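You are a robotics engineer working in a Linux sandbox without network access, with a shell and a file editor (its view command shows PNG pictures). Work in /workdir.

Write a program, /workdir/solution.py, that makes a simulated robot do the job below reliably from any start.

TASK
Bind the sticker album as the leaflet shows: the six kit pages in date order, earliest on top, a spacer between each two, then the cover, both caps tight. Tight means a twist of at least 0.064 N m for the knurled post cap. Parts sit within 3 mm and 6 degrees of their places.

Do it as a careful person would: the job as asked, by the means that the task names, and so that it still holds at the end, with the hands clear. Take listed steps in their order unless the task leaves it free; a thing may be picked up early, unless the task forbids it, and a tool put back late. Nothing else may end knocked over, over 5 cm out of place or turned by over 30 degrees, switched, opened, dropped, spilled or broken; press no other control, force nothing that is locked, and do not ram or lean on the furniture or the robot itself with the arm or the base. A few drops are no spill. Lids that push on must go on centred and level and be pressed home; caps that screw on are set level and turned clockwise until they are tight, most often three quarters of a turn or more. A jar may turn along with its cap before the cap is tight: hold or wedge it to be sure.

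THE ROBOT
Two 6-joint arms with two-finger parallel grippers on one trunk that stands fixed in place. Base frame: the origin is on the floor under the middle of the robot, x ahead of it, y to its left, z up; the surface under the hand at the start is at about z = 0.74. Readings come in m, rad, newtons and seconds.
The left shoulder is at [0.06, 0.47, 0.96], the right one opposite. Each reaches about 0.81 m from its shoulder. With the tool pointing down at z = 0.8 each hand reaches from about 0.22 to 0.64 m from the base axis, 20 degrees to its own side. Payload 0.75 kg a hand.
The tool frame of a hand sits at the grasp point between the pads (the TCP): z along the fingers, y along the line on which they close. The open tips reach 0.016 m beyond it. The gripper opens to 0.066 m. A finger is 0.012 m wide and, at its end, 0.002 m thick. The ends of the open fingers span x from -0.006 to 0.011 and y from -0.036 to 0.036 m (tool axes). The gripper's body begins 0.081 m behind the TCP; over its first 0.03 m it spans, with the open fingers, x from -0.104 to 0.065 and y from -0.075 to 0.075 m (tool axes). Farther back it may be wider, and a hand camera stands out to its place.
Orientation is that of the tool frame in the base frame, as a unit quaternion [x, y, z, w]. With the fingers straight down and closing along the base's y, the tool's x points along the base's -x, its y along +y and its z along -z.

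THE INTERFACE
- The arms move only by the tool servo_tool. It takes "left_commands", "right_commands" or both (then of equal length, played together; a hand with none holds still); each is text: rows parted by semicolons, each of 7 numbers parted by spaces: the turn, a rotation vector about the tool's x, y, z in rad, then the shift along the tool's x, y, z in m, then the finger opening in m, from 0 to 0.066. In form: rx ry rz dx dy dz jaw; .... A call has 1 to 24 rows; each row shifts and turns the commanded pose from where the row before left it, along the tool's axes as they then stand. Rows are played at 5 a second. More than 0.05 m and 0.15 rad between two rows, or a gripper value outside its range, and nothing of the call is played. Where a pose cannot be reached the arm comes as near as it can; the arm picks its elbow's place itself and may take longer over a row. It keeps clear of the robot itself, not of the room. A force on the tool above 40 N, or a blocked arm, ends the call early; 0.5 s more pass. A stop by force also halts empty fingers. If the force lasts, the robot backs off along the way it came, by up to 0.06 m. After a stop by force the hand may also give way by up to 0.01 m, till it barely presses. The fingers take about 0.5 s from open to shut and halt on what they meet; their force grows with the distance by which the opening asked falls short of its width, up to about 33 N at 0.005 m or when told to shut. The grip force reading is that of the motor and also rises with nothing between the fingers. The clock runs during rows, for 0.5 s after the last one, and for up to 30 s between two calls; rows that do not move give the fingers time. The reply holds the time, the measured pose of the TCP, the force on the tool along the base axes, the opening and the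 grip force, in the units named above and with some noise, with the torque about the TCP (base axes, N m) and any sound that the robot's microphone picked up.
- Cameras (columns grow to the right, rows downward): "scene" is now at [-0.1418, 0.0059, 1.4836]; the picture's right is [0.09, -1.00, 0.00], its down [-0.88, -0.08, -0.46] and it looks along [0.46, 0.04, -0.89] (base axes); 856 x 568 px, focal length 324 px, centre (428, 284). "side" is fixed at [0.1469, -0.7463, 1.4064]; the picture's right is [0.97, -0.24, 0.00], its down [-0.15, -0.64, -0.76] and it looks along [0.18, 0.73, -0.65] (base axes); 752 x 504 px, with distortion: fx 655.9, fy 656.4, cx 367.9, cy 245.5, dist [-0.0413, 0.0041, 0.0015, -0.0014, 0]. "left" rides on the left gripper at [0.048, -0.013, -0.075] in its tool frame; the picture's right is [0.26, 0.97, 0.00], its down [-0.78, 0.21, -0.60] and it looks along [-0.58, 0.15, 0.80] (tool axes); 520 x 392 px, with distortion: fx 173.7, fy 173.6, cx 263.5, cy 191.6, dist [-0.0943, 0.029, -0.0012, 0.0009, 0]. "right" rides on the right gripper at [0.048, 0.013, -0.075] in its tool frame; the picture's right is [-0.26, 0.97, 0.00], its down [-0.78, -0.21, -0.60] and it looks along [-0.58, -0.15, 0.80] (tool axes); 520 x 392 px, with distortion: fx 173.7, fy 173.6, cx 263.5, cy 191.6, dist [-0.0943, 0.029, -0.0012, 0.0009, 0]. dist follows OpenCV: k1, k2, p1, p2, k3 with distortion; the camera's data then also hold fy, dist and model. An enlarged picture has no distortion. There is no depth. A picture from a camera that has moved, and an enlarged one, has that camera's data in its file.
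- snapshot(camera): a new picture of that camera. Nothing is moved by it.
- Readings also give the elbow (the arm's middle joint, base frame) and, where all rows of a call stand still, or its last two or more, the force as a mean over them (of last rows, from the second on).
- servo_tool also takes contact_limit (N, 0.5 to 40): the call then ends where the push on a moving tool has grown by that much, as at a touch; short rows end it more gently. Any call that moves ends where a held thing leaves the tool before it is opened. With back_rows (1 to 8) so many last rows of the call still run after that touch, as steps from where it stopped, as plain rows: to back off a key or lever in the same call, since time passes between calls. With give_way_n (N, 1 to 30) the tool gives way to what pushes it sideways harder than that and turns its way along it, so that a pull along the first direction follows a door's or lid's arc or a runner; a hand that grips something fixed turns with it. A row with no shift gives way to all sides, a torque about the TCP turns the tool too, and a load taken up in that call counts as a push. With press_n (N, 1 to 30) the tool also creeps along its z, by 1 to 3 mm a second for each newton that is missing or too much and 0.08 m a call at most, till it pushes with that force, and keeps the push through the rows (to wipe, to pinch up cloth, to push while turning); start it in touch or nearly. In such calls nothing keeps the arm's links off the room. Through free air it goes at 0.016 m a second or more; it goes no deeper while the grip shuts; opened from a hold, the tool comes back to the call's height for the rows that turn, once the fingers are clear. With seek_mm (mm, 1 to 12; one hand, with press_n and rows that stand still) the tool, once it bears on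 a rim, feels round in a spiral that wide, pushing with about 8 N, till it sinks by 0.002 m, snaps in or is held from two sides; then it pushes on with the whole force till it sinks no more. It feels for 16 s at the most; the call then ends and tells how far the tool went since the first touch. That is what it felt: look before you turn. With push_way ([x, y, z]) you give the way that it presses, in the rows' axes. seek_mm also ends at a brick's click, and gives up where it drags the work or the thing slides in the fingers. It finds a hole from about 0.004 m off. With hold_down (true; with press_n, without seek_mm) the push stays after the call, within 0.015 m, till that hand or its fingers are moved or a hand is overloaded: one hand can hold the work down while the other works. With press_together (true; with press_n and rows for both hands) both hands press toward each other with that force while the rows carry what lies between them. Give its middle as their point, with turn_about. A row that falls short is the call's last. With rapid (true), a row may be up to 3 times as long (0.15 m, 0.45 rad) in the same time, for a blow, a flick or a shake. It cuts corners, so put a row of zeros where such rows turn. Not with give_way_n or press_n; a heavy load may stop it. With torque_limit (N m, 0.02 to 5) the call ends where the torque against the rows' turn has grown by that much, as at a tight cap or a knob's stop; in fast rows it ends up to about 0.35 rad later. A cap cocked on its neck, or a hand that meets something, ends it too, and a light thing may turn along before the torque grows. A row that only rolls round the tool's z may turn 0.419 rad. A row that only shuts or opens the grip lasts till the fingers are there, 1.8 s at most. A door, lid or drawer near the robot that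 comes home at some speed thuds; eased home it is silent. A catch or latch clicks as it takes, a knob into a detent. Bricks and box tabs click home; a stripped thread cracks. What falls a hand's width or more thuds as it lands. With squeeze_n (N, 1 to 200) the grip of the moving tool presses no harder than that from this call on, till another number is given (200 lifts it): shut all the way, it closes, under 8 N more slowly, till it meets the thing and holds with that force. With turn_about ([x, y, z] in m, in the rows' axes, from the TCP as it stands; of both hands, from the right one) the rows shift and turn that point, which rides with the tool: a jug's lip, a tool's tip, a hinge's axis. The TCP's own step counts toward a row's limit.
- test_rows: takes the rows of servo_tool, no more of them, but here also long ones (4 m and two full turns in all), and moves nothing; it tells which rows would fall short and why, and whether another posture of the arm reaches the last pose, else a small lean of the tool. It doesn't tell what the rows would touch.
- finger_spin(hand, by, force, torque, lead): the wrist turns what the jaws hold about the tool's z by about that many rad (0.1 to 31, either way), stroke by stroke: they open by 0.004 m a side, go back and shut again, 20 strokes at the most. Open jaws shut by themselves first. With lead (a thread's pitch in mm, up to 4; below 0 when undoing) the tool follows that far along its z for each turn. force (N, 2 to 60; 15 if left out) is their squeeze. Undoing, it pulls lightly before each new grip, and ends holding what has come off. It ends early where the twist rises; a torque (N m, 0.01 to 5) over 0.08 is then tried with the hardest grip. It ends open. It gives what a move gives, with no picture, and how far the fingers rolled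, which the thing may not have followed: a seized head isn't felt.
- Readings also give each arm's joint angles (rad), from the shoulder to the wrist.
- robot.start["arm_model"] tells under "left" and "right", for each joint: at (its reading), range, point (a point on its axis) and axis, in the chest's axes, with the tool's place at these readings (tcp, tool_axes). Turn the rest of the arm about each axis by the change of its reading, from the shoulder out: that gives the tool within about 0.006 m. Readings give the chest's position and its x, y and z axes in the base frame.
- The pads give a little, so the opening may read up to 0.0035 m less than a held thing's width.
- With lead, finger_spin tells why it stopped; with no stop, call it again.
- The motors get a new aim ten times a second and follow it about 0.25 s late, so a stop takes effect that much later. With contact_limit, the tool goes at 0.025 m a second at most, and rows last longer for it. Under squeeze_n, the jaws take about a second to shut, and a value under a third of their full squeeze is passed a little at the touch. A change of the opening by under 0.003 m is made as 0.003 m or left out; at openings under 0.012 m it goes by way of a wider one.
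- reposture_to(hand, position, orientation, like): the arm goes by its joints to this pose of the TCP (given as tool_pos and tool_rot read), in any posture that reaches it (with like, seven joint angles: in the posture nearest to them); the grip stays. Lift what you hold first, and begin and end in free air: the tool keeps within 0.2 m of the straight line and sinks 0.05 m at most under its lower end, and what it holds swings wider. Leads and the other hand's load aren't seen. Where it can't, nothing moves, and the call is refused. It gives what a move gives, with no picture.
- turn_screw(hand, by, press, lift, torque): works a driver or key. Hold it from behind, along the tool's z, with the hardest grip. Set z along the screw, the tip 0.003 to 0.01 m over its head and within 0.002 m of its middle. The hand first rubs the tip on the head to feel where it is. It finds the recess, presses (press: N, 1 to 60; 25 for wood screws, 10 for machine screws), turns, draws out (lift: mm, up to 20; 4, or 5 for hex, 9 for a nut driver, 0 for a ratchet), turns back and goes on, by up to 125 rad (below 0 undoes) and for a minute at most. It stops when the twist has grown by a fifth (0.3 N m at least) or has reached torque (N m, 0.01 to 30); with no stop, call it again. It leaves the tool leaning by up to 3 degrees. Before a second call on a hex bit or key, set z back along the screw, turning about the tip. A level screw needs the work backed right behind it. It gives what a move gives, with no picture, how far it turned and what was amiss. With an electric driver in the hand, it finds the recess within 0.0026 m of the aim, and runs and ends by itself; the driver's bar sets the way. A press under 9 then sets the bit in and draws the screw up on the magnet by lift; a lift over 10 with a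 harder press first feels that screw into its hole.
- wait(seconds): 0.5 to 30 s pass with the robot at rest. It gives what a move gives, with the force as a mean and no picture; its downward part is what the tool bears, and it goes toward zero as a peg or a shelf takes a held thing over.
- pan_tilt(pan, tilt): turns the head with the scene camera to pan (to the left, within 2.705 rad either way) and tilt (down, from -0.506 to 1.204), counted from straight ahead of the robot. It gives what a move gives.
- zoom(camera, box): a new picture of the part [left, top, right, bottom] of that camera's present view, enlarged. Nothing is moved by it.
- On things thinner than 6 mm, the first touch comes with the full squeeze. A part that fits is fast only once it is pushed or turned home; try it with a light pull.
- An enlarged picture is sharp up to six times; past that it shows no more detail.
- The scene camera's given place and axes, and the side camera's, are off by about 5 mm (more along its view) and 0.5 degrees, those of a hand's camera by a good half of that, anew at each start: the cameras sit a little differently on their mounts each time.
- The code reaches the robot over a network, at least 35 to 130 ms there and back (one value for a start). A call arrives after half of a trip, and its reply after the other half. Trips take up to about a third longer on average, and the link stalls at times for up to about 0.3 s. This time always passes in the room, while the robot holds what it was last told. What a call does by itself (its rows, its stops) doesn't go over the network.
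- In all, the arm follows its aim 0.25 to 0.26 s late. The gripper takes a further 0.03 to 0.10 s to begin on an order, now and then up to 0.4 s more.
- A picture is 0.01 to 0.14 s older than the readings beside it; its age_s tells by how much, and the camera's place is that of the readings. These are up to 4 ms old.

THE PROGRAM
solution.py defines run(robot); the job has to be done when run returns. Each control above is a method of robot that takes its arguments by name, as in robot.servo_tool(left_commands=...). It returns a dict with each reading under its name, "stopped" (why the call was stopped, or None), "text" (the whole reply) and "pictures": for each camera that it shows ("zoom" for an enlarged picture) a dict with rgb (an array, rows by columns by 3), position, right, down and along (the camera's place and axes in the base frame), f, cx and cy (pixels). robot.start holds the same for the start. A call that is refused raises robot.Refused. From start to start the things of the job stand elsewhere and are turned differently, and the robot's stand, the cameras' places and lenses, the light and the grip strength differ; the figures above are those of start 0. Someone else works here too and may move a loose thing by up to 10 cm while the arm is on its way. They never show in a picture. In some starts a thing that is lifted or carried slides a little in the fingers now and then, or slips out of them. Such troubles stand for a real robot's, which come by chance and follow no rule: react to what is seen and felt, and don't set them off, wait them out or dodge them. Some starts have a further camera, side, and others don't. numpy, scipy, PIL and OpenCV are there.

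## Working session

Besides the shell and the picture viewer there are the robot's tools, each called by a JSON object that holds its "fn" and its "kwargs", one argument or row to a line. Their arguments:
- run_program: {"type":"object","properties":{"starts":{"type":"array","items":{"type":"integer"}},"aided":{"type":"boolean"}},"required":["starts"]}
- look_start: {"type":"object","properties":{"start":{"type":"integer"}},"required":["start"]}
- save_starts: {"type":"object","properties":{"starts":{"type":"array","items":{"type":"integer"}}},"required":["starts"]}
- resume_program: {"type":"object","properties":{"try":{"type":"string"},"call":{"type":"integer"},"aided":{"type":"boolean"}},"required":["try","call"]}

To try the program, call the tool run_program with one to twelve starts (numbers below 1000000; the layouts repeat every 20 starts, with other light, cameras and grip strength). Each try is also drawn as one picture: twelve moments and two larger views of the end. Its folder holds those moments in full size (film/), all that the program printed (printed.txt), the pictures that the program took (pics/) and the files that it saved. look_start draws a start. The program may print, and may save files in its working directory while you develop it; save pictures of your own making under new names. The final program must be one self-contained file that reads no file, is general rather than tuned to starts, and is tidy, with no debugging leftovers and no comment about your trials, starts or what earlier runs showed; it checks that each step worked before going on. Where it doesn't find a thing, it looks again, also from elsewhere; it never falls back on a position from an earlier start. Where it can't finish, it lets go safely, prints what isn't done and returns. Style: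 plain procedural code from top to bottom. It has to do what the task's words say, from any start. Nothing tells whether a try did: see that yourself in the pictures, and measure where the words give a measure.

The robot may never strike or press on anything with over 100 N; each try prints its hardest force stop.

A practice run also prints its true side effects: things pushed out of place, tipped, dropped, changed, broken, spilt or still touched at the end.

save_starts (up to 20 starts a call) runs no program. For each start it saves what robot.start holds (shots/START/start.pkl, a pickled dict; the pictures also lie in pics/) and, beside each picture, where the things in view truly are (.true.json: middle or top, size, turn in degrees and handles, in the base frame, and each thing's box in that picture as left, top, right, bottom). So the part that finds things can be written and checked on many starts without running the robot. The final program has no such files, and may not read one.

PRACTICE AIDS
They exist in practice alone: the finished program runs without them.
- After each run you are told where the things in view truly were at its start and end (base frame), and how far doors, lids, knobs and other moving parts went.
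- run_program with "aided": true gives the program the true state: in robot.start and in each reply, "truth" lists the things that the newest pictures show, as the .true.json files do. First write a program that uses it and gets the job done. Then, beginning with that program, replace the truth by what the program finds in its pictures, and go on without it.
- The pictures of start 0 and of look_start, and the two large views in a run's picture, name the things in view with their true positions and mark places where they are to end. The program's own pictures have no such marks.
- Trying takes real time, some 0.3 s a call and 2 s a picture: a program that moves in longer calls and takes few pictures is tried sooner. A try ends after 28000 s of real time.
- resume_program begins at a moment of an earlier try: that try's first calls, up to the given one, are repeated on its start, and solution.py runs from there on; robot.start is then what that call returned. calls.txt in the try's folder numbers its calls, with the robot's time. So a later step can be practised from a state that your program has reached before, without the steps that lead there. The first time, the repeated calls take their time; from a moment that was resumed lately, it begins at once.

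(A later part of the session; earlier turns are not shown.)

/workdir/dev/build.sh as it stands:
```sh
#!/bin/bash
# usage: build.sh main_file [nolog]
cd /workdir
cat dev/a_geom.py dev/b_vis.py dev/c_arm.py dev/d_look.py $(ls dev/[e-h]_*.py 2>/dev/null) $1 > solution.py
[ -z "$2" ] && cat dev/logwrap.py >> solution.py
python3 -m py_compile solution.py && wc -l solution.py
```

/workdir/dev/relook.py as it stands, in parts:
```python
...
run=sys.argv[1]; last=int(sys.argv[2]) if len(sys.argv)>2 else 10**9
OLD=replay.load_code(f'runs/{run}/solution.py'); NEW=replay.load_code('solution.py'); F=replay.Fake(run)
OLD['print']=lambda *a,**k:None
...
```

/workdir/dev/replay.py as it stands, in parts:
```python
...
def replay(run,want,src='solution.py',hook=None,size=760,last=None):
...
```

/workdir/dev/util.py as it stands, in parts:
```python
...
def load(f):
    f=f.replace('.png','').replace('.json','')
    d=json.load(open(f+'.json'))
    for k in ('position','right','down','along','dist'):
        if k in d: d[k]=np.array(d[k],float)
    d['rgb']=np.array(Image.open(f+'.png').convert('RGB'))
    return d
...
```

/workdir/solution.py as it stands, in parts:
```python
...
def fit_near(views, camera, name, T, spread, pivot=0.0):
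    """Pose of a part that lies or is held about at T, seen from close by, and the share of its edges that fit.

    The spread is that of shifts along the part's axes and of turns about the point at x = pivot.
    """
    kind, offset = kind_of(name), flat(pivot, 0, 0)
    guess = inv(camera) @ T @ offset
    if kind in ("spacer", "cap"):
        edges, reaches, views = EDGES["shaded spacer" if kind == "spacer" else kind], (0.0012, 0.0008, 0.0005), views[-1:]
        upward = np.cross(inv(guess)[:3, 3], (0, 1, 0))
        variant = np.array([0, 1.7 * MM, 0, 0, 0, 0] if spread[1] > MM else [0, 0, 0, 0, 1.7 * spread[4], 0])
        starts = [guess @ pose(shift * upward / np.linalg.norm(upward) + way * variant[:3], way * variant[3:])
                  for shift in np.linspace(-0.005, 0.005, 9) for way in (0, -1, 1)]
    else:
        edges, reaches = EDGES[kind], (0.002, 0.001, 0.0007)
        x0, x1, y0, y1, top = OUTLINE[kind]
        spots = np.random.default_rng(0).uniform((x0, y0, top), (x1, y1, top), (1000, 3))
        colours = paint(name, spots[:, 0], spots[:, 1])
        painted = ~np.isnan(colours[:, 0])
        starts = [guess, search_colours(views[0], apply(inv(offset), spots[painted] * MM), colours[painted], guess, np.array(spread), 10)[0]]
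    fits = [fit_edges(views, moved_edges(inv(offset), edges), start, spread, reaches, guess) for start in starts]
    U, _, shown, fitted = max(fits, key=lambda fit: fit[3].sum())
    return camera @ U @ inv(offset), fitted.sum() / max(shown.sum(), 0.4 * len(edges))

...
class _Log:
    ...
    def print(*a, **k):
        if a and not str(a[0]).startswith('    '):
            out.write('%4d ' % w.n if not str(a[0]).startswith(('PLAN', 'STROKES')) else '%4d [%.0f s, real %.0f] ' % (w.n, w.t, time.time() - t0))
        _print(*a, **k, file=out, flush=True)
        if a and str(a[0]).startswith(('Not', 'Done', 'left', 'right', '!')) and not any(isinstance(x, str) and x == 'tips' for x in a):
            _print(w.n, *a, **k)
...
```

```bash
cd /workdir && cat dev/g_stack.py dev/h_caps.py dev/main.py dev/logwrap.py
```

```text
# ---------------------------------------------------------------- pages, spacers and cover

SQUEEZE = 14
CARRY_Z = MAT_Z + POST_TOP + 0.022
TIP_CORNERS = np.array([[-0.005, 0, 0], [0.005, 0, 0]])
CLOSE_BOX = {"spacer": (-16, 16, -36, 36), "cover": (-65, 12, -34, 34), "cap": (-16, 16, -16, 16)}
UNITS = np.array([MM] * 3 + [DEG] * 3)


def lowest_tip(tips):
    return apply(tips, TIP_CORNERS)[:, 2].min()


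def held_pose(arm):
    return tips_of(arm) @ arm["grip"]


def rise(job, arm, z=CARRY_Z):
    here = tips_of(arm)
    if here[2, 3] < z - 0.005:
        move(job, arm, at_height(here, z), step=0.015)


def go_over(job, arm, tips, opening=OPEN):
    """Clear the way, and bring the open hand over a pose, at a height that passes all on the board."""
    for other in job["arms"]:
        if other is not arm:
            park(job, other)
    rise(job, arm)
    arm["jaw"] = opening
    move(job, arm, at_height(tips, CARRY_Z + (0.015 if arm["known"] else 0.035)))


def sure_look(job, arm):
    """Look; if the board isn't made out, look again from higher up."""
    for _ in range(3):
        if look(job, arm):
            return
        move(job, arm, raised(tips_of(arm), 0.02))
    raise Setback("the %s hand's camera does not find the board" % arm["name"])


def close_views(job, arm, name, T):
    """The last picture of the hand's camera and, for a part with little on it to see, an enlarged one."""
    views = [job["wide"][arm["name"]]]
    if name not in PAGES:
        box = CLOSE_BOX[kind_of(name)]
        points = np.vstack([corners(box, z) for z in (0, OUTLINE[kind_of(name)][4])]) * MM
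        views.append(zoom(job, arm["name"], apply(inv(camera_of(arm)) @ T, points)))
    return views


def find_lying(job, arm, name, T, spread):
    """The pose of a part that should lie about at T, seen with the hand's camera, or None."""
    sure_look(job, arm)
    U, share = fit_near(close_views(job, arm, name, T), camera_of(arm), name, T, spread, (inv(T) @ tips_of(arm))[0, 3] * (name in PAGES))
    print("  lying", name, "%.2f" % share, (gap(U, T) / UNITS).round(1))
    return U if share > 0.6 else None


def check_grip(job, arm):
    """Look, and see how the held part sits in the fingers. Gives how it has shifted, or None if it isn't seen there."""
    look(job, arm)
    name, T = arm["held"], held_pose(arm)
    U, share = fit_near(close_views(job, arm, name, T), camera_of(arm), name, T,
                        (0.004, 0.0003, 0.002, *((0.5 * DEG, DEG) if kind_of(name) == "cap" else (2 * DEG, 6 * DEG)), 0.7 * DEG), inv(arm["grip"])[0, 3])
    print("  grip %.2f" % share, (gap(U, T) / UNITS).round(1))
    if share < 0.55:
        return None
    arm["grip"] = inv(tips_of(arm)) @ U
    return gap(U, T)


def let_go(job, arm):
    arm["held"] = None
    set_jaw(job, arm, min(arm["width"] + 0.014, OPEN))
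    rise(job, arm)


def sink(job, arm, tips, step=0.004, slack=0.001):
    """Go down to a pose, and on for as long as friction keeps the hand above it."""
    stop = move(job, arm, tips, step=step)
    extra = 0.0
    for _ in range(3):
        short = tips_of(arm)[2, 3] - tips[2, 3]
        if stop or short < slack or arm["force"][2] > 7:
            break
        extra += short
        stop = move(job, arm, raised(tips, -extra), step=0.01)
    print("  sunk", (gap(tips_of(arm), tips) / UNITS).round(1), "extra %.1f" % (extra / MM), arm["force"])
    return stop


def grip_pose(job, name, T, grip):
    """The fingertips' pose on a lying part: a little below its underside, or else on what lies under it."""
    tips = T @ grip
    floor = min(floor_under(job, name, T, grip[None])[0], tips[2, 3] + 0.001)
    return tips if kind_of(name) == "cap" else raised(tips, max(tips[2, 3] - 0.004, floor + 0.0003) - lowest_tip(tips))


def take(job, arm, name, T, grip):
    """Pick a part up by its side edges. False if it wasn't there or didn't come up."""
    width = 2 * OUTLINE[kind_of(name)][3] * MM
    go_over(job, arm, T @ grip, min(width + 0.016, OPEN))
    sure_look(job, arm)
    for attempt in range(5):
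        tips = T @ grip
        stop = settle(job, arm, raised(tips, tips[2, 3] + (0.013 if attempt == 0 else 0.009) - lowest_tip(tips)))
        T = None if stop else find_lying(job, arm, name, T, (0.004, 0.004, 0.003, 2 * DEG, 2 * DEG, 3 * DEG))
        if T is None:
            break
        if tilt_of(T) < 3 * DEG:
            T = flat(*T[:2, 3], apply(T, (grip[0, 3], 0, 0))[2], yaw_of(T))
        miss = gap(tips_of(arm), T @ grip)
        print("  over", (miss / UNITS).round(1))
        if np.linalg.norm(miss[:2]) < 0.002 and abs(miss[5]) < 1.5 * DEG:
            break
    else:
        T = None
    if T is None:
        rise(job, arm)
        return False
    tips = grip_pose(job, name, T, grip)
    sink(job, arm, tips)
    set_jaw(job, arm, 0.0, squeeze_n=200 if kind_of(name) == "cap" else SQUEEZE)
    print("  width %.1f" % (arm["width"] / MM))
    if abs(arm["width"] - width + 0.001) > 0.003:
        let_go(job, arm)
        return False
    seen = inv(tips_of(arm)) @ T
    arm["held"], arm["grip"] = name, pose(seen[:3, 3] * (1, 0, 1), (0, rotvec(seen[:3, :3] @ DOWN)[1], 0)) @ pose(turn=DOWN)
    del job["parts"][name]
    if move(job, arm, raised(tips_of(arm), 0.016), step=0.008) or check_grip(job, arm) is None:
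        sink(job, arm, raised(tips, 0.002))
        let_go(job, arm)
        return False
    return True


def lowest_point(name):
    return -0.003 if name == "cover" else 0.0


def hover(name):
    """How high a part is lined up over the posts. A cap needs more room: the thread holds it from the first touch."""
    return POST_TOP - lowest_point(name) + (0.0055 if kind_of(name) == "cap" else 0.0025)


def lost(arm):
    return arm["width"] < 2 * OUTLINE[kind_of(arm["held"])][3] * MM - 0.006


def bring(job, arm, T, trust):
    """Settle the held part at a pose. False if the hand was stopped, or would have no room as the part sits in the fingers."""
    tips = T @ inv(arm["grip"])
    return strain(job, arm, tips[None])[0] < np.inf and not settle(job, arm, tips, trust)


def line_up(job, arm, posts):
    """Bring the held part's holes to just over the posts."""
    over = raised(posts, hover(arm["held"]))
    for attempt in range(12):
        if not bring(job, arm, over, max(1 / (attempt + 2), 0.25)):
            return False
        for looked in (False, True):
            miss = gap(held_pose(arm), over)
            error = np.hypot(abs(miss[0]) + HOLE_Y * abs(miss[5]), miss[1])
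            print("  lined", looked, (miss / UNITS).round(1))
            if error > 0.0005 + 0.0001 * attempt or abs(miss[2]) > 0.0012 + 0.0001 * attempt or abs(miss[4]) > 3 * DEG:
                break
            if looked:
                return True
            if check_grip(job, arm) is None:
                return False
    return False


def lower(job, arm, T):
    """Bring the held part a few millimetres down toward T with no joint turning back, which friction would make inexact."""
    here, way = held_pose(arm), np.where(arm["way"] < 0, -1, 1)
    tool, J = forward(arm, arm["q"])
    J[:3] += np.cross(J[3:].T, here[:3, 3] - tool[:3, 3]).T
    weight = np.array([1, 1, 0.5, 0.02, 0.02, 0.03])
    step = way * nnls(np.vstack([weight[:, None] * J * way, 0.01 * np.eye(6)]), np.r_[weight * gap(T, here), np.zeros(6)])[0]
    step_to(job, arm, arm["q"] + step)


def thread(job, arm, posts):
    """Bring the held part's holes down over the posts, tapping anew while a rim rests on a post's tip."""
    low, is_cap = lowest_point(arm["held"]), kind_of(arm["held"]) == "cap"
    over = at_height(posts, CARRY_Z + 0.004)
    if move(job, arm, at_height(held_pose(arm), over[2, 3]) @ inv(arm["grip"]), over @ inv(arm["grip"])):
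        return False
    if check_grip(job, arm) is None:
        return False
    for tap in range(8):
        if not bring(job, arm, raised(posts, hover(arm["held"]) + 0.007), 0.8 if tap == 0 else 0.3):
            return False
        if (tap == 0 and check_grip(job, arm) is None) or not line_up(job, arm, posts):
            return False
        grip = arm["grip"]
        for depth, enough in ((0.0055, 0.002), (0.010, 0.0015)) if is_cap else ((0.0045, 0.0035), (0.0065, 0.0025)):
            lower(job, arm, raised(posts, POST_TOP - depth - low) @ inv(grip) @ arm["grip"])
            hand = gap(held_pose(arm), posts)
            shift = None if lost(arm) else check_grip(job, arm)
            if shift is None:
                return False
            short = held_pose(arm)[2, 3] + low - posts[2, 3] - POST_TOP
            print("TAP", arm["held"], tap, depth, (hand / UNITS).round(1), (gap(held_pose(arm), posts) / UNITS).round(1), arm["force"])
            if short < -enough:
                return True
            if not is_cap and abs(shift[4]) > 1.5 * DEG and short > -0.0015:
                break
    return False


def set_down(job, arm, place, grip):
    """Lower the held part onto a place. One that has swung far in the fingers is left to flatten as it lands."""
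    def target():
        tips = place @ inv(arm["grip"])
        if strain(job, arm, tips[None])[0] == np.inf:
            tips = place @ grip
        return raised(tips, max(MAT_Z + 0.0015 - lowest_tip(tips), 0.001))

    rise(job, arm)
    move(job, arm, at_height(target(), CARRY_Z))
    for clearance in (0.012, 0.006):
        if lost(arm):
            return
        check_grip(job, arm)
        settle(job, arm, raised(target(), clearance))
    sink(job, arm, target(), slack=0.0015)


def carry(job, names, goal):
    """Make one trip with one of these parts. Gives the arm if the part may now be on the posts."""
    name, arm, T, grip, target, direct = plan_carry(job, names, goal)
    try:
        if not take(job, arm, name, T, grip):
            return None
    except Setback:
        arm["misses"]["take"] += 1
        raise
    try:
        threaded = direct and thread(job, arm, at_height(target, MAT_Z))
    except Setback:
        threaded = False
    arm["misses"]["thread"] += direct and not threaded
    gone = threaded or lost(arm)
    if not gone:
        set_down(job, arm, T if direct else target, grip)
    let_go(job, arm)
    return arm if gone else None


def seated(job, name, goal):
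    """Whether the scene camera shows the part at its place in the album."""
    for arm in job["arms"]:
        park(job, arm)
    view = zoom(job, "scene", apply(inv(job["scene"]) @ job["back"], corners((-0.19, 0.08, -0.06, 0.06), 0.01)))
    T, count, share = fit_flat_part([view], job["scene"], kind_of(name), goal, [0.0007, 0.002, 0.003, 0.03, 0.02, 0.03])
    miss = gap(over_posts(job, T), inv(job["back"]) @ goal)
    print("SEATED", name, count, "%.2f" % share, (miss / UNITS).round(1))
    return share > 0.5 and abs(miss[1]) < 0.0025 and abs(miss[2]) < 0.002 and abs(miss[5]) < 4 * DEG


def press_down(job, name, goal):
    """Push a part that hangs on the posts down to its place, with the shut fingertips between the posts."""
    level = goal @ flat(-0.005, 0, 0.001 if name in PAGES else 0.003)
    poses = np.array([level @ pose(turn=leaning(0, pitch * DEG)) @ flat(-0.005, 0, 0) for pitch in range(24, 49, 3)])
    arm = min(job["arms"], key=lambda arm: strain(job, arm, poses).min())
    tips = poses[strain(job, arm, poses).argmin()]
    go_over(job, arm, tips, 0.0)
    sure_look(job, arm)
    settle(job, arm, at_height(tips, MAT_Z + POST_TOP + 0.008))
    sure_look(job, arm)
    sink(job, arm, raised(tips, -0.002), step=0.003)
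    rise(job, arm)

# ---------------------------------------------------------------- the caps

CAP_OPENING = 0.030
CAP_SEAT, THREAD_LEAD, THREAD_TURNS = 32 * MM, 0.8 * MM, 4
SHORT_STROKE = 30 * DEG
PRESS = 4.5                      # N, down on a cap while it is turned
TIGHT = 0.064                    # N m


def plan_strokes(job, cap):
    """Choose how a hand swings round a cap's axis: the arm, its grip, the heading at which a stroke ends, its greatest angle."""
    yaws = np.arange(95, -96, -5) * DEG
    options = []
    for arm in job["arms"]:
        for pitch in np.arange(0, 49, 4) * DEG:
            poses = np.array([flat(*cap[:3, 3], yaw) @ cap_grip(pitch) for yaw in yaws])
            cost = strain(job, arm, poses, True)
            for first in range(len(yaws)):
                for last in range(first + 6, min(first + 31, len(yaws))):
                    worst = cost[first:last + 1].max()
                    options.append((30 / (last - first) + worst / 3 + pitch, arm, pitch, first, last, worst))
    cost, arm, pitch, first, last, worst = min(options, key=lambda option: option[0])
    if cost == np.inf:
        raise Unfinished("no hand can turn the cap")
    print("STROKES", arm["name"], "pitch %.0f from %.0f to %.0f worst %.1f" % (pitch / DEG, yaws[first] / DEG, yaws[last] / DEG, worst))
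    return {"arm": arm, "cap": cap, "grip": cap_grip(pitch), "end": yaws[last], "longest": yaws[first] - yaws[last],
            "drift": np.zeros(3)}


def cap_height(job, arm, cap):
    """How high the underside of the cap on a post stands above the board, seen with the hand's camera, or None."""
    for _ in range(2):
        look(job, arm)
        camera = camera_of(arm)
        T = flat(*cap[:3, 3], np.arctan2(*(cap[:3, 3] - camera[:3, 3])[1::-1]))
        U, share = fit_near(close_views(job, arm, "cap", T), camera, "cap", T, (0.001, 0.0012, 0.004, DEG, DEG, 0.1 * DEG))
        print("  cap %.2f" % share, (gap(U, at_height(T, MAT_Z)) / UNITS).round(2))
        if share > 0.5 and np.linalg.norm(gap(U, T)[:2]) < 0.004:
            return U[2, 3] - MAT_Z
    return None


def axis_at(work, angle):
    """The cap's frame as the hand has to meet it, so far before the end of a stroke."""
    return flat(*work["cap"][:3, 3] + work["drift"] * (1 - angle / work["longest"]), work["end"] + angle)


def arc(work, grip, first, last):
    """Joint angles that swing the hand round the cap's axis from one angle to another."""
    path = [work["arm"]["q"]]
    for angle in np.linspace(first, last, int(abs(last - first) / (7.5 * DEG)) + 2):
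        path.append(joints_at(work["arm"], axis_at(work, angle) @ grip, path[-1]))
    return path[1:]


def place_as_read(arm, tips):
    """Where the readings put the tool at a pose over the board; this follows the board if it slides."""
    return forward(arm, joints_at(arm, tips, arm["q"]))[0][:3, 3]


def report(what, arm, T):
    print("  " + what, (gap(tips_of(arm), T) / UNITS).round(1), arm["force"], arm["torque"], "%.1f" % (arm["width"] / MM))


def swing_open(job, work, first, last):
    """Open the hand, swing it round the cap, and learn the joints' lag from where it ends."""
    arm = work["arm"]
    arm["jaw"] = CAP_OPENING
    path = arc(work, work["grip"], first, last)
    if not follow(job, arm, path[1:], grip_first=True):
        arm["lag"] = arm["lag"] + 0.3 * np.clip(arm["q"] - path[-1], -0.02, 0.02) * (1 + np.outer([-1, 1], arm["way"])) / 2
    report("open", arm, axis_at(work, last) @ work["grip"])


def stroke(job, work, angle):
    """Grip the cap and turn it clockwise. Gives the twist that is felt at the end, with the wrist's friction in it.

    The hand presses toward the album's middle all the while, which keeps the album down between its stops.
    """
    arm = work["arm"]
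    arm["jaw"] = 0.0
    send(job, arm, [arm["aim"]], squeeze_n=200)
    if abs(arm["width"] - 2 * CAP_RADIUS + 0.001) > 0.003:
        raise Setback("the fingers missed the cap")
    report("shut", arm, axis_at(work, angle) @ work["grip"])
    held = inv(axis_at(work, angle)) @ tips_of(arm)
    held[1, 3] = 0
    path = arc(work, held, angle, 0)
    toward = apply(job["back"], (-0.018, 0.005, 0)) - work["cap"][:3, 3] - (0, 0, CAP_HEIGHT / 2)
    push = PRESS * toward / -toward[2]
    follow(job, arm, path, push)
    twist = arm["torque"][2]
    report("turned", arm, axis_at(work, 0) @ held)
    follow(job, arm, path[-1:], 0.4 * push)
    for each in job["arms"]:
        each["doubt"][[12, 13, 17], [12, 13, 17]] += np.array([0.4 * MM, 0.4 * MM, 0.1 * DEG]) ** 2
    return twist


def screw_down(job, seat):
    """Turn the cap that sits on a post until it is tight.

    Even the hardest grip slips on the cap long before its thread strips, so it is turned till the twist has grown
    and stays; near the thread's end the strokes are short, since the fingers creep off a cap on which they slip.
    """
    work = plan_strokes(job, raised(seat, THREAD_TURNS * THREAD_LEAD))
    arm, longest = work["arm"], work["longest"]
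    start = axis_at(work, longest) @ work["grip"]
    go_over(job, arm, start, CAP_OPENING)
    for clearance in (0.012, 0.0):
        sure_look(job, arm)
        settle(job, arm, raised(start, clearance))
    look(job, arm)
    swing_open(job, work, longest, 0)
    look(job, arm)
    turned, twists, grown, origin = 0.0, [], np.zeros(3), place_as_read(arm, start)
    while turned < 2 * np.pi * THREAD_TURNS + 2 * SHORT_STROKE or grown.mean() < TIGHT:
        if turned > 2 * np.pi * (THREAD_TURNS + 1):
            raise Unfinished("a cap does not get tight")
        angle = np.clip(2 * np.pi * THREAD_TURNS - 0.5 * SHORT_STROKE - turned, SHORT_STROKE, longest)
        swing_open(job, work, 0, angle)
        if len(twists) % 2:
            look(job, arm)
            work["drift"][:2] = np.clip(origin - place_as_read(arm, start), -0.002, 0.002)[:2]
        twists.append(stroke(job, work, angle))
        turned += angle
        grown = np.array(twists[-3:]) - np.median(twists[:9])
        print("stroke %.2f turns" % (turned / 2 / np.pi), grown, work["drift"] / MM)
        work["cap"] = raised(seat, THREAD_LEAD * max(THREAD_TURNS - turned / 2 / np.pi, 0))
    swing_open(job, work, 0, SHORT_STROKE)
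    height = cap_height(job, arm, seat)
    rise(job, arm)
    if height and abs(height - CAP_SEAT) > 0.0018:
        raise Unfinished("a cap has not gone down to its seat")


# ---------------------------------------------------------------- the job

def steps(job):
    """(part, place) in order: the pages from the latest to the earliest, a spacer between each two, cover and caps."""
    levels = []
    for number, name in enumerate(sorted(PAGES, key=lambda name: PAGES[name][0], reverse=True)):
        levels += [(name, 3 + 4 * number), ("spacer", 4 + 4 * number)]
    levels[-1] = ("cover", 3 + 4 * len(PAGES))
    return ([(name, raised(job["back"], level * MM)) for name, level in levels]
            + [("cap", job["back"] @ flat(0, y, CAP_SEAT)) for y in (HOLE_Y, -HOLE_Y)])


def in_place(job, arm, name, goal):
    """See that a part which the arm has let go on the posts is there, and push it down if it hangs."""
    if kind_of(name) == "cap":
        return cap_height(job, arm, raised(goal, THREAD_TURNS * THREAD_LEAD)) is not None
    if not seated(job, name, goal):
        press_down(job, name, goal)
        return seated(job, name, goal)
    return True


def bind(job, wanted, goal):
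    """Bring one part to its place on the posts, starting afresh from a look at the board after any other trip."""
    for arm in job["arms"]:
        arm["misses"] = {"take": 0, "thread": 0}
    for _ in range(12):
        names = [name for name in job["parts"] if name.split()[0] == wanted]
        try:
            arm = names and carry(job, names, goal)
            if arm and in_place(job, arm, wanted, goal):
                job["bound"][wanted if wanted in (*PAGES, "cover") else "%s bound %d" % (wanted, len(job["bound"]))] = goal
                return
        except (Setback, job["robot"].Refused) as trouble:
            print("Trying again:", trouble)
            clear_hands(job)
        survey(job)
    raise Unfinished("the %s could not be put on the posts" % wanted)


def tighten(job):
    """Screw both caps down. The album hides the mat from the hands' cameras here, so they steer by the cover's label too."""
    job["marks"].append(moved_edges(job["bound"]["cover"], EDGES["cover"]))
    for _, seat in steps(job)[-2:]:
        screw_down(job, seat)


def clear_hands(job):
    for arm in job["arms"]:
        if arm["held"] or not arm["parked"]:
            let_go(job, arm)
        park(job, arm)


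def run(robot):
    np.set_printoptions(suppress=True, precision=2, linewidth=200)
    start = robot.start
    job = {"robot": robot, "arms": [make_arm(start, name) for name in ("left", "right")], "bound": {}, "parts": {}, "risers": [],
           "wide": {name: view_of(start["pictures"][name]) for name in ("left", "right")}}
    try:
        for arm in job["arms"]:
            park(job, arm)
            step_to(job, arm, arm["q"])
            find_fingertips(job, arm)
        survey(job, find_board(job))
        for name, goal in steps(job):
            bind(job, name, goal)
        tighten(job)
        print("Done: the album is bound.")
    except (Unfinished, Setback, robot.Refused) as trouble:
        print("Not done:", trouble)
    clear_hands(job)


class _Log:
    def __init__(s, robot):
        s.r = robot; s.start = robot.start; s.Refused = robot.Refused; s.log = []; s.n = 0; s.t = 0
    def __getattr__(s, name):
        f = getattr(s.r, name)
        def g(**kw):
            s.n += 1
            r = f(**kw)
            s.t = r.get('time', s.t)
            s.truth = r.get('truth')
            import time
            s.log.append((s.n, name, kw, {'real': time.time(), **{k: v for k, v in r.items() if k != 'pictures'}}))
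            return r
        return g
    def save(s):
        import pickle
        pickle.dump(({k: v for k, v in s.start.items() if k != 'pictures'}, s.log), open('log.pkl', 'wb'))


_run, _print = run, print


def run(robot):
    global print
    import traceback, time
    t0 = time.time()
    w = _Log(robot)
    out = open('debug.txt', 'w')
    def print(*a, **k):
        if a and not str(a[0]).startswith('    '):
            out.write('%4d ' % w.n if not str(a[0]).startswith(('PLAN', 'STROKES')) else '%4d [%.0f s, real %.0f] ' % (w.n, w.t, time.time() - t0))
        _print(*a, **k, file=out, flush=True)
        if a and str(a[0]).startswith(('Not', 'Done', 'left', 'right', '!')) and not any(isinstance(x, str) and x == 'tips' for x in a):
            _print(w.n, *a, **k)
    try:
        _run(w)
    except Exception:
        _print(traceback.format_exc()[-700:])
    finally:
        out.write('END sim %.0f real %.0f' % (w.t, time.time() - t0))
        out.close()
        w.save()
```

```bash
cd /workdir && cat dev/pic.py dev/replay.py && sed -n 1,200p runs/026_start18/debug.txt | awk '$1>=70 && $1<=130' | cut -c1-220; python3 dev/pic.py 026_start18 84,102,121
```

```text
"""pic.py RUN calls(comma) [scale]: the pictures taken at these calls"""
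import sys; sys.path.insert(0,'/workdir/dev'); import replay,util
F=replay.Fake(sys.argv[1]); cs=[int(x) for x in sys.argv[2].split(',')]
fs=[F.files[min(k for k in F.files if k>=c)] for c in cs]; print([f.split('/')[-1] for f in fs])
util.sheet(fs,min(len(fs),3),'tmp/a.png',float(sys.argv[3]) if len(sys.argv)>3 else 1)
"""replay.py RUN pics(comma) [source]: feed a logged run to the code; draw the last fit on the given pictures."""
import sys,pickle,glob,os,io,contextlib; sys.path.insert(0,'/workdir/dev'); os.chdir('/workdir')
import util, numpy as np, cv2
class End(BaseException): pass
class Fake:
    class Refused(Exception): pass
    def __init__(s,run,last=10**9):
        s.start,L=pickle.load(open(f'runs/{run}/log.pkl','rb')); s.L=[e for e in L if e[1]!='note']; s.i=0; s.last=last
        fs=util.piclist(run); s.files={}
        if os.path.exists(f'runs/{run}/pics/000_left.png'): s.start['pictures']={n:util.load(f'runs/{run}/pics/000_{n}.png') for n in ('left','right','scene')}
        else: fs=fs[len(fs)-sum(e[1] in('snapshot','zoom') for e in s.L):]
        for e in s.L:
            if e[1] in('snapshot','zoom') and fs: s.files[e[0]]=fs.pop(0)
        s.num=0
    def note(s,*a): pass
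    def __getattr__(s,name):
        def g(**kw):
            j=s.i
            while j<len(s.L) and s.L[j][1]!=name: j+=1
            if j>=len(s.L): raise End()
            if j!=s.i: print('!! skipped',j-s.i,'calls to reach',name)
            e=s.L[j]; s.i=j+1; r=dict(e[3]); r['pictures']={}
            if e[0] in s.files:
                f=s.files[e[0]]; s.num=int(os.path.basename(f).split('_')[0])
                if s.num>s.last: raise End()
                p=util.load(f); p['num']=s.num; r['pictures']={'zoom' if name=='zoom' else kw['camera']:p}
            return r
        return g
def load_code(src):
    text=open(src).read().split('\n\nclass _Log:')[0]; G={}; exec(compile(text,src,'exec'),G); return G
def replay(run,want,src='solution.py',hook=None,size=760,last=None):
    G=load_code(src); draws={}
    view_of,fit_edges=G['view_of'],G['fit_edges']
    def vo(p): v=view_of(p); v['num']=p.get('num',0); return v
    def fe(views,edges,T,*a,**k):
        out=fit_edges(views,edges,T,*a,**k)
        for v in views:
            if v.get('num') in want:
                k=size/v['rgb'].shape[1]
                if v['num'] not in draws: draws[v['num']]=cv2.resize(v['rgb'].astype(np.uint8),None,fx=k,fy=k,interpolation=cv2.INTER_CUBIC); cv2.putText(draws[v['num']],str(v['num']),(5,20),0,.7,(255,255,0),2)
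                im=draws[v['num']]
                for e,s,f in zip(edges,out[2],out[3]):
                    if s:
                        a,b=((G['project'](v,G['apply'](out[0],[e[:3]-e[3:6],e[:3]+e[3:6]]))+.5)*k*16-8).round().astype(int)
                        if abs(np.r_[a,b]).max()<40000: cv2.line(im,tuple(a),tuple(b),(0,255,0) if f else (255,0,0),1,cv2.LINE_AA,4)
        return out
    G['view_of'],G['fit_edges']=vo,fe
    if hook: hook(G)
    try: G['run'](Fake(run,last or (max(want) if want else 10**9)))
    except End: pass
    return draws
if __name__=='__main__':
    want=[int(x) for x in sys.argv[2].split(',')] if len(sys.argv)>2 and sys.argv[2]!='-' else []
    d=replay(sys.argv[1],want,*sys.argv[3:4])
    if d: util.sheet([d[k] for k in want if k in d],2,'tmp/a.png')
  72 cap score 0.54646844
  72 cap score 0.53159857
  72     cover [ 129.  -132.1    8. ] [-0.  -0.  -0.1];  72     spacer 0 [-101.2 -209.9    8. ] [ -0.    0.  160.2];  72     spacer 1 [ -99.9 -299.9    8. ] [-0.  -0.   0.1];  72     spacer 2 [-99.8 120.    8. ] [ 0. -0.
  72 [85 s, real 180] PLAN spacer 0 left cost 18.4 x -3 pitch 48 direct yaws -20 -0 d 585
  74   look left 0.68 True 0 (0, [(187, 131), (185, 131)]) moved [-0.6  0.9  0.6 -0.1 -0.   0.1] sd [0.06 0.06 0.06 0.02 0.03 0.02]
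  78   look left 0.59 False 0 (0, [(104, 89), (146, 89)]) moved [-0.1 -0.1 -0.5 -0.2 -0.1 -0.2] sd [0.09 0.06 0.05 0.02 0.04 0.04]
  79   lying spacer 0 0.89 [ 0.  -0.   0.  -0.1 -0.3  0.1]
  79   over [ 0.  -2.  18.4 -0.7 -0.  -0.3]
  80   sunk [-0.8  0.4 -1.3 -0.1 -0.3  0.3] extra 0.0 [-1.6  6.3  2.3]
  81   width 55.6
  83   look left 0.49 False 0 (0, [(70, 47), (107, 55)]) moved [-0.2  0.4  0.  -0.   0.1 -0.1] sd [0.17 0.12 0.07 0.02 0.06 0.05]
  84   grip 0.49 [-0.5  0.1  2.  -3.4 -6.9 -0. ]
  85   sunk [-1.6  1.2 -1.9  0.3 -0.   0.2] extra 0.0 [-1.3  6.2  2.5]
  90 cap score 0.54646844
  90 cap score 0.5390335
  90     cover [ 129. -132.    8.] [-0.  -0.  -0.1];  90     spacer 0 [-101.9 -208.7    8. ] [ -0.    0.  160.5];  90     spacer 1 [ -99.9 -299.9    8. ] [-0.  -0.   0.1];  90     spacer 2 [-99.8 299.9   8. ] [   0.    0
  90 [115 s, real 235] PLAN spacer 0 left cost 18.0 x -3 pitch 48 direct yaws -20 -0 d 585
  92   look left 0.68 False 0 (0, [(177, 125), (186, 136)]) moved [-0.1  0.2  0.3  0.1  0.2  0.1] sd [0.05 0.06 0.06 0.02 0.03 0.02]
  96   look left 0.62 False 0 (0, [(99, 85), (148, 96)]) moved [-0.1 -0.4 -0.2 -0.1 -0.2 -0. ] sd [0.09 0.06 0.04 0.02 0.04 0.03]
  97   lying spacer 0 0.89 [-0.1  0.1 -0.  -0.1 -0.3  0.1]
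  97   over [-0.2  0.5 15.7  0.3 -0.1 -0. ]
  98   sunk [-0.2  0.4 -1.6  0.3 -0.2 -0.2] extra 0.0 [-1.9  6.9  2.3]
  99   width 55.4
 101   look left 0.45 False 0 (0, [(63, 38), (102, 49)]) moved [ 0.4  0.1 -0.  -0.1 -0.1 -0. ] sd [0.16 0.12 0.06 0.03 0.07 0.06]
 102   grip 0.47 [ 0.5  0.2  1.7 -2.  -7.1 -0.1]
 103   sunk [-0.2 -1.   0.2  0.2 -0.3  0.2] extra 0.0 [-2.6  5.8  2.4]
 108 cap score 0.5576208
 108 cap score 0.5390335
 108     cover [ 129. -132.    8.] [-0.  -0.  -0.1]; 108     spacer 0 [-101.4 -210.3    8. ] [ -0.    0.  160.7]; 108     spacer 1 [ -99.9 -299.9    8. ] [-0.  -0.   0.1]; 108     spacer 2 [-99.8 300.    8. ] [   0.    0
 108 [144 s, real 286] PLAN spacer 0 left cost 18.1 x -3 pitch 48 direct yaws -19 -0 d 585
 110   look left 0.70 False 0 (0, [(180, 130), (179, 132)]) moved [-0.2  0.1 -0.1  0.1  0.1  0.1] sd [0.05 0.06 0.06 0.02 0.03 0.02]
 114   look left 0.53 False 0 (0, [(99, 88), (147, 81)]) moved [ 0.   0.   0.2 -0.1  0.  -0.2] sd [0.09 0.06 0.04 0.02 0.05 0.04]
 115   lying spacer 0 0.89 [ 0.   0.  -0.  -0.  -0.2  0.1]
 115   over [ 0.2  0.5 15.8  0.1 -0.2 -0.1]
 117   sunk [-1.4  0.3 -0.8  0.2  0.2 -0.1] extra 1.1 [-2.   5.1  2.4]
 118   width 55.6
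 120   look left 0.44 False 8 (0, [(68, 43), (103, 48)]) moved [-0.1  0.1 -0.1  0.  -0.   0. ] sd [0.18 0.12 0.07 0.03 0.07 0.06]
 121   grip 0.89 [ 0.1 -0.1  0.2 -0.4 -0.2  0.1]
 123   look left 0.60 False 0 (0, [(30, 25), (19, 15)]) moved [ 0.1 -0.2 -0.2  0.1  0.1  0. ] sd [0.17 0.11 0.11 0.07 0.13 0.07]
 124   grip 0.89 [-0.1  0.   0.  -0.   0.  -0.1]
 128   look left 0.72 False 0 (0, [(33, 32), (19, 18)]) moved [-0.1  0.1  0.1 -0.   0.1  0. ] sd [0.14 0.09 0.1  0.06 0.13 0.08]
 129   grip 0.87 [ 0.  -0.  -0.  -0.  -0.  -0.1]
['099_zoom.png', '120_zoom.png', '142_zoom.png']
```

View /workdir/tmp/a.png

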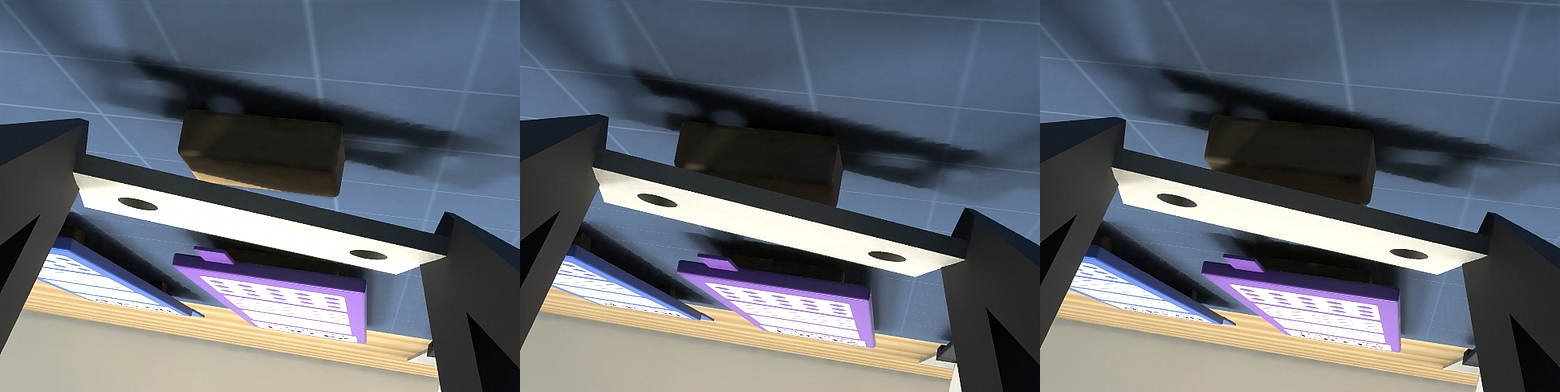

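```bash
cd /workdir && python3 dev/replay.py 026_start18 99,120,142 runs/026_start18/solution.py | tail -5 | cut -c1-200
```

```text
  over [ 0.2  0.5 15.8  0.1 -0.2 -0.1]
  sunk [-1.4  0.3 -0.8  0.2  0.2 -0.1] extra 1.1 [-2.   5.1  2.4]
  width 55.6
  look left 0.44 False 8 (0, [(68, 43), (103, 48)]) moved [-0.1  0.1 -0.1  0.  -0.   0. ] sd [0.18 0.12 0.07 0.03 0.07 0.06]
  grip 0.89 [ 0.1 -0.1  0.2 -0.4 -0.2  0.1]
```

View /workdir/tmp/a.png

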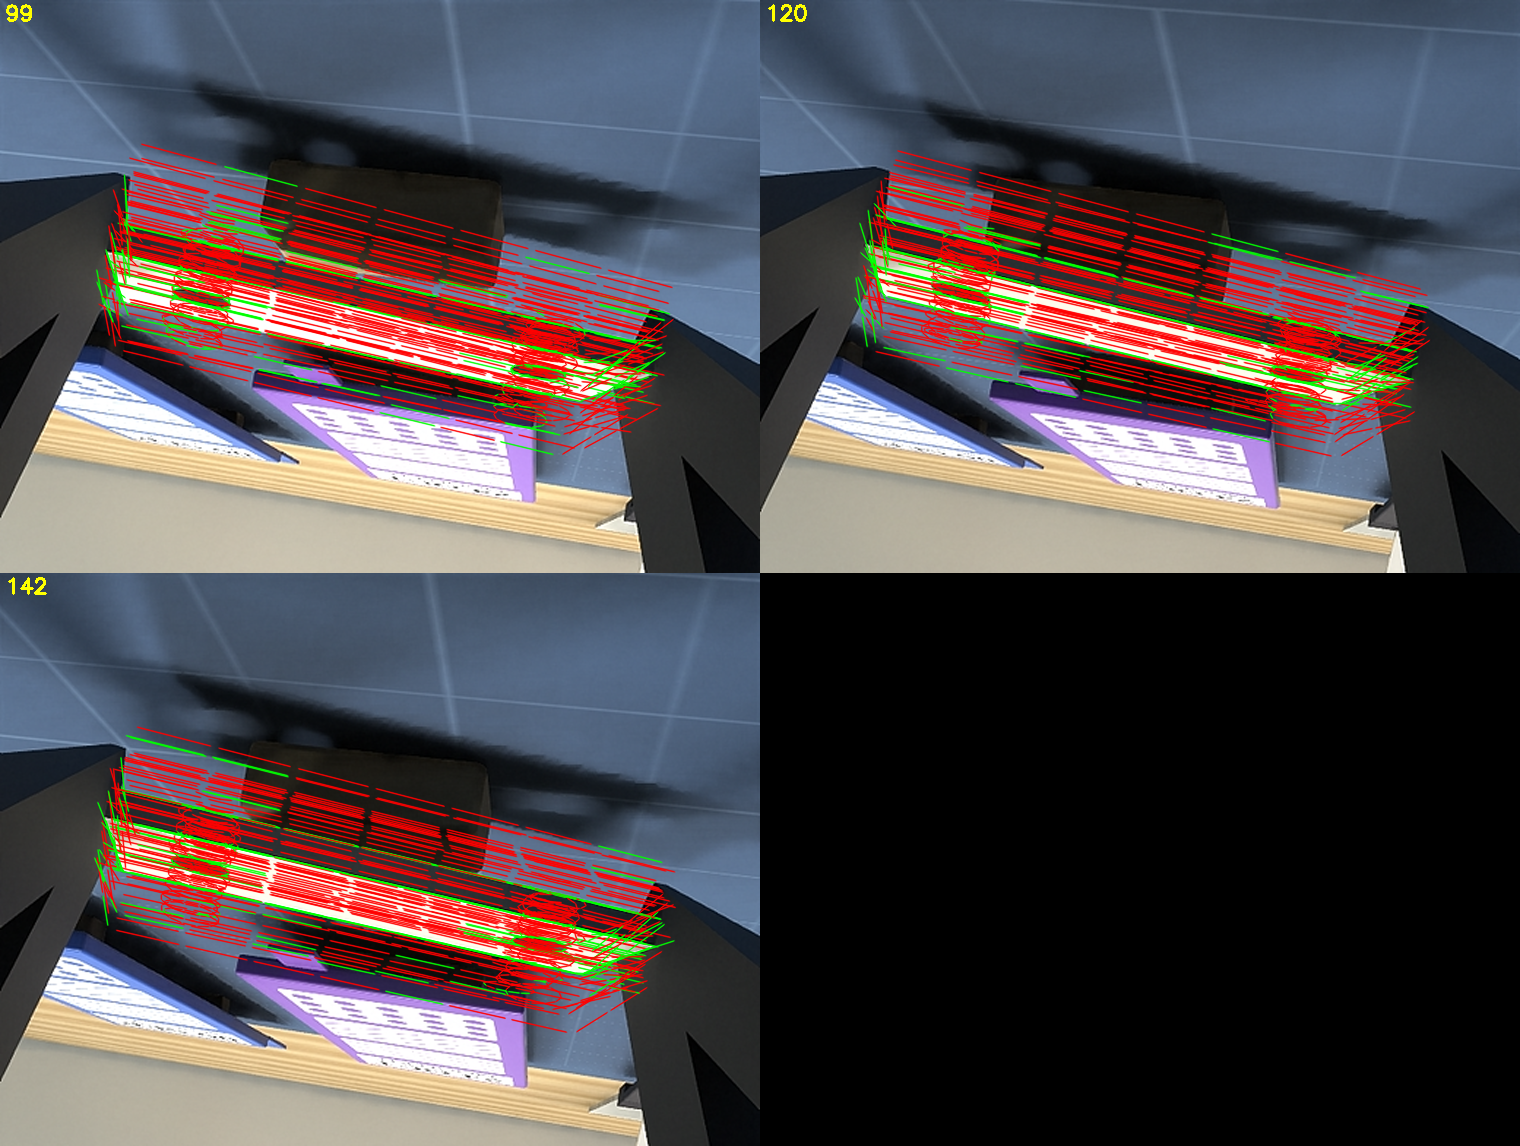

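```bash
cd /workdir && cat > dev/collect_fits.py <<'E'
"""collect_fits.py RUN...: store the arguments of each fit_near on spacers and caps"""
import sys,pickle,io,contextlib; sys.path.insert(0,'/workdir/dev'); import replay
for run in sys.argv[1:]:
    out=[]
    def hook(G):
        f=G['fit_near']
        def g(views,camera,name,T,spread,pivot=0.0):
            r=f(views,camera,name,T,spread,pivot)
            if name.split()[0] in('spacer','cap'): out.append((views[-1:],camera,name,T,spread,pivot,r))
            return r
        G['fit_near']=g
    with contextlib.redirect_stdout(io.StringIO()):
        try: replay.replay(run,[],f'runs/{run}/solution.py',hook)
        except Exception as e: print('err',e,file=sys.stderr)
    pickle.dump(out,open(f'tmp/fits_{run}.pkl','wb')); print(run,len(out))
E
nproc; (python3 dev/collect_fits.py 026_start18 & python3 dev/collect_fits.py 026_start14 & python3 dev/collect_fits.py 022_start6 & wait) 2>&1 | tail
```

```text
2
026_start14 35
026_start18 35
022_start6 65
```

```bash
cd /workdir && dev/build.sh dev/main.py && cat > dev/cmp_fits.py <<'E'
import sys,pickle,time,numpy as np; sys.path.insert(0,'/workdir/dev'); import replay
np.set_printoptions(suppress=True,precision=1,linewidth=200)
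src=open('solution.py').read().split('\n\nclass _Log:')[0]
def variant(*subs):
    t=src
    for a,b in subs:
        assert a in t,a; t=t.replace(a,b)
    G={}; exec(t,G); return G
V={'fine':variant(('np.linspace(-0.005, 0.005, 9)','np.linspace(-0.005, 0.005, 17)'))}
U=np.array([1e-3]*3+[np.pi/180]*3)
for run in sys.argv[1:]:
    for k,(views,camera,name,T,spread,pivot,r) in enumerate(pickle.load(open(f'tmp/fits_{run}.pkl','rb'))):
        s=''; show=r[1]<0.75
        for n,G in V.items():
            t=time.time(); X,sh=G['fit_near'](views,camera,name,T,spread,pivot); d=G['gap'](X,r[0])/U
            s+=' | %s %.2f %s %.1fs'%(n,sh,d,time.time()-t); show|=abs(sh-r[1])>0.05 or abs(d[:3]).max()>0.3
        if show: print(run,k,views[0]['num'],name,'%.2f'%r[1],s)
E
python3 dev/cmp_fits.py 026_start18 026_start14 022_start6
```

```text
1593 solution.py
026_start18 5 99 spacer 0 0.49  | fine 0.89 [ 1.2 -0.5 -1.7  2.4  6.6  0. ] 0.9s
026_start18 7 120 spacer 0 0.47  | fine 0.89 [-0.4 -0.3 -1.2  2.3  6.6  0.1] 0.9s
026_start18 23 304 spacer 0 0.69  | fine 0.69 [0. 0. 0. 0. 0. 0.] 0.9s
026_start14 11 161 spacer 0 0.67  | fine 0.67 [0. 0. 0. 0. 0. 0.] 0.9s
026_start14 34 405 spacer 0 0.75  | fine 0.75 [0. 0. 0. 0. 0. 0.] 0.9s
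022_start6 63 639 cap 0.70  | fine 0.70 [ 0.  0. -0.  0. -0. -0.] 0.7s
022_start6 64 708 cap 0.68  | fine 0.68 [0. 0. 0. 0. 0. 0.] 0.7s
```

```bash
cd /workdir; ls runs
```

```text
002_start0
003_start0
004_start0
005_start0
005_start5
006_start0
006_start7
007_start0
008_start1
008_start10
008_start15
008_start18
009_start1
010_start0
010_start1
011_start0
011_start1
012_start10
012_start6
013_start10
013_start6
014_start0
014_start10
014_start3
014_start6
015_start6
016_start6
017_start0
017_start18
017_start6
017_start8
018_start0
018_start18
018_start6
018_start8
019_start0
019_start14
019_start6
019_start8
020_start0
020_start14
020_start18
020_start6
021_start0
021_start6
022_start18
022_start6
023_start18
024_start18
025_start14
025_start18
026_start14
026_start18
027_start18
```

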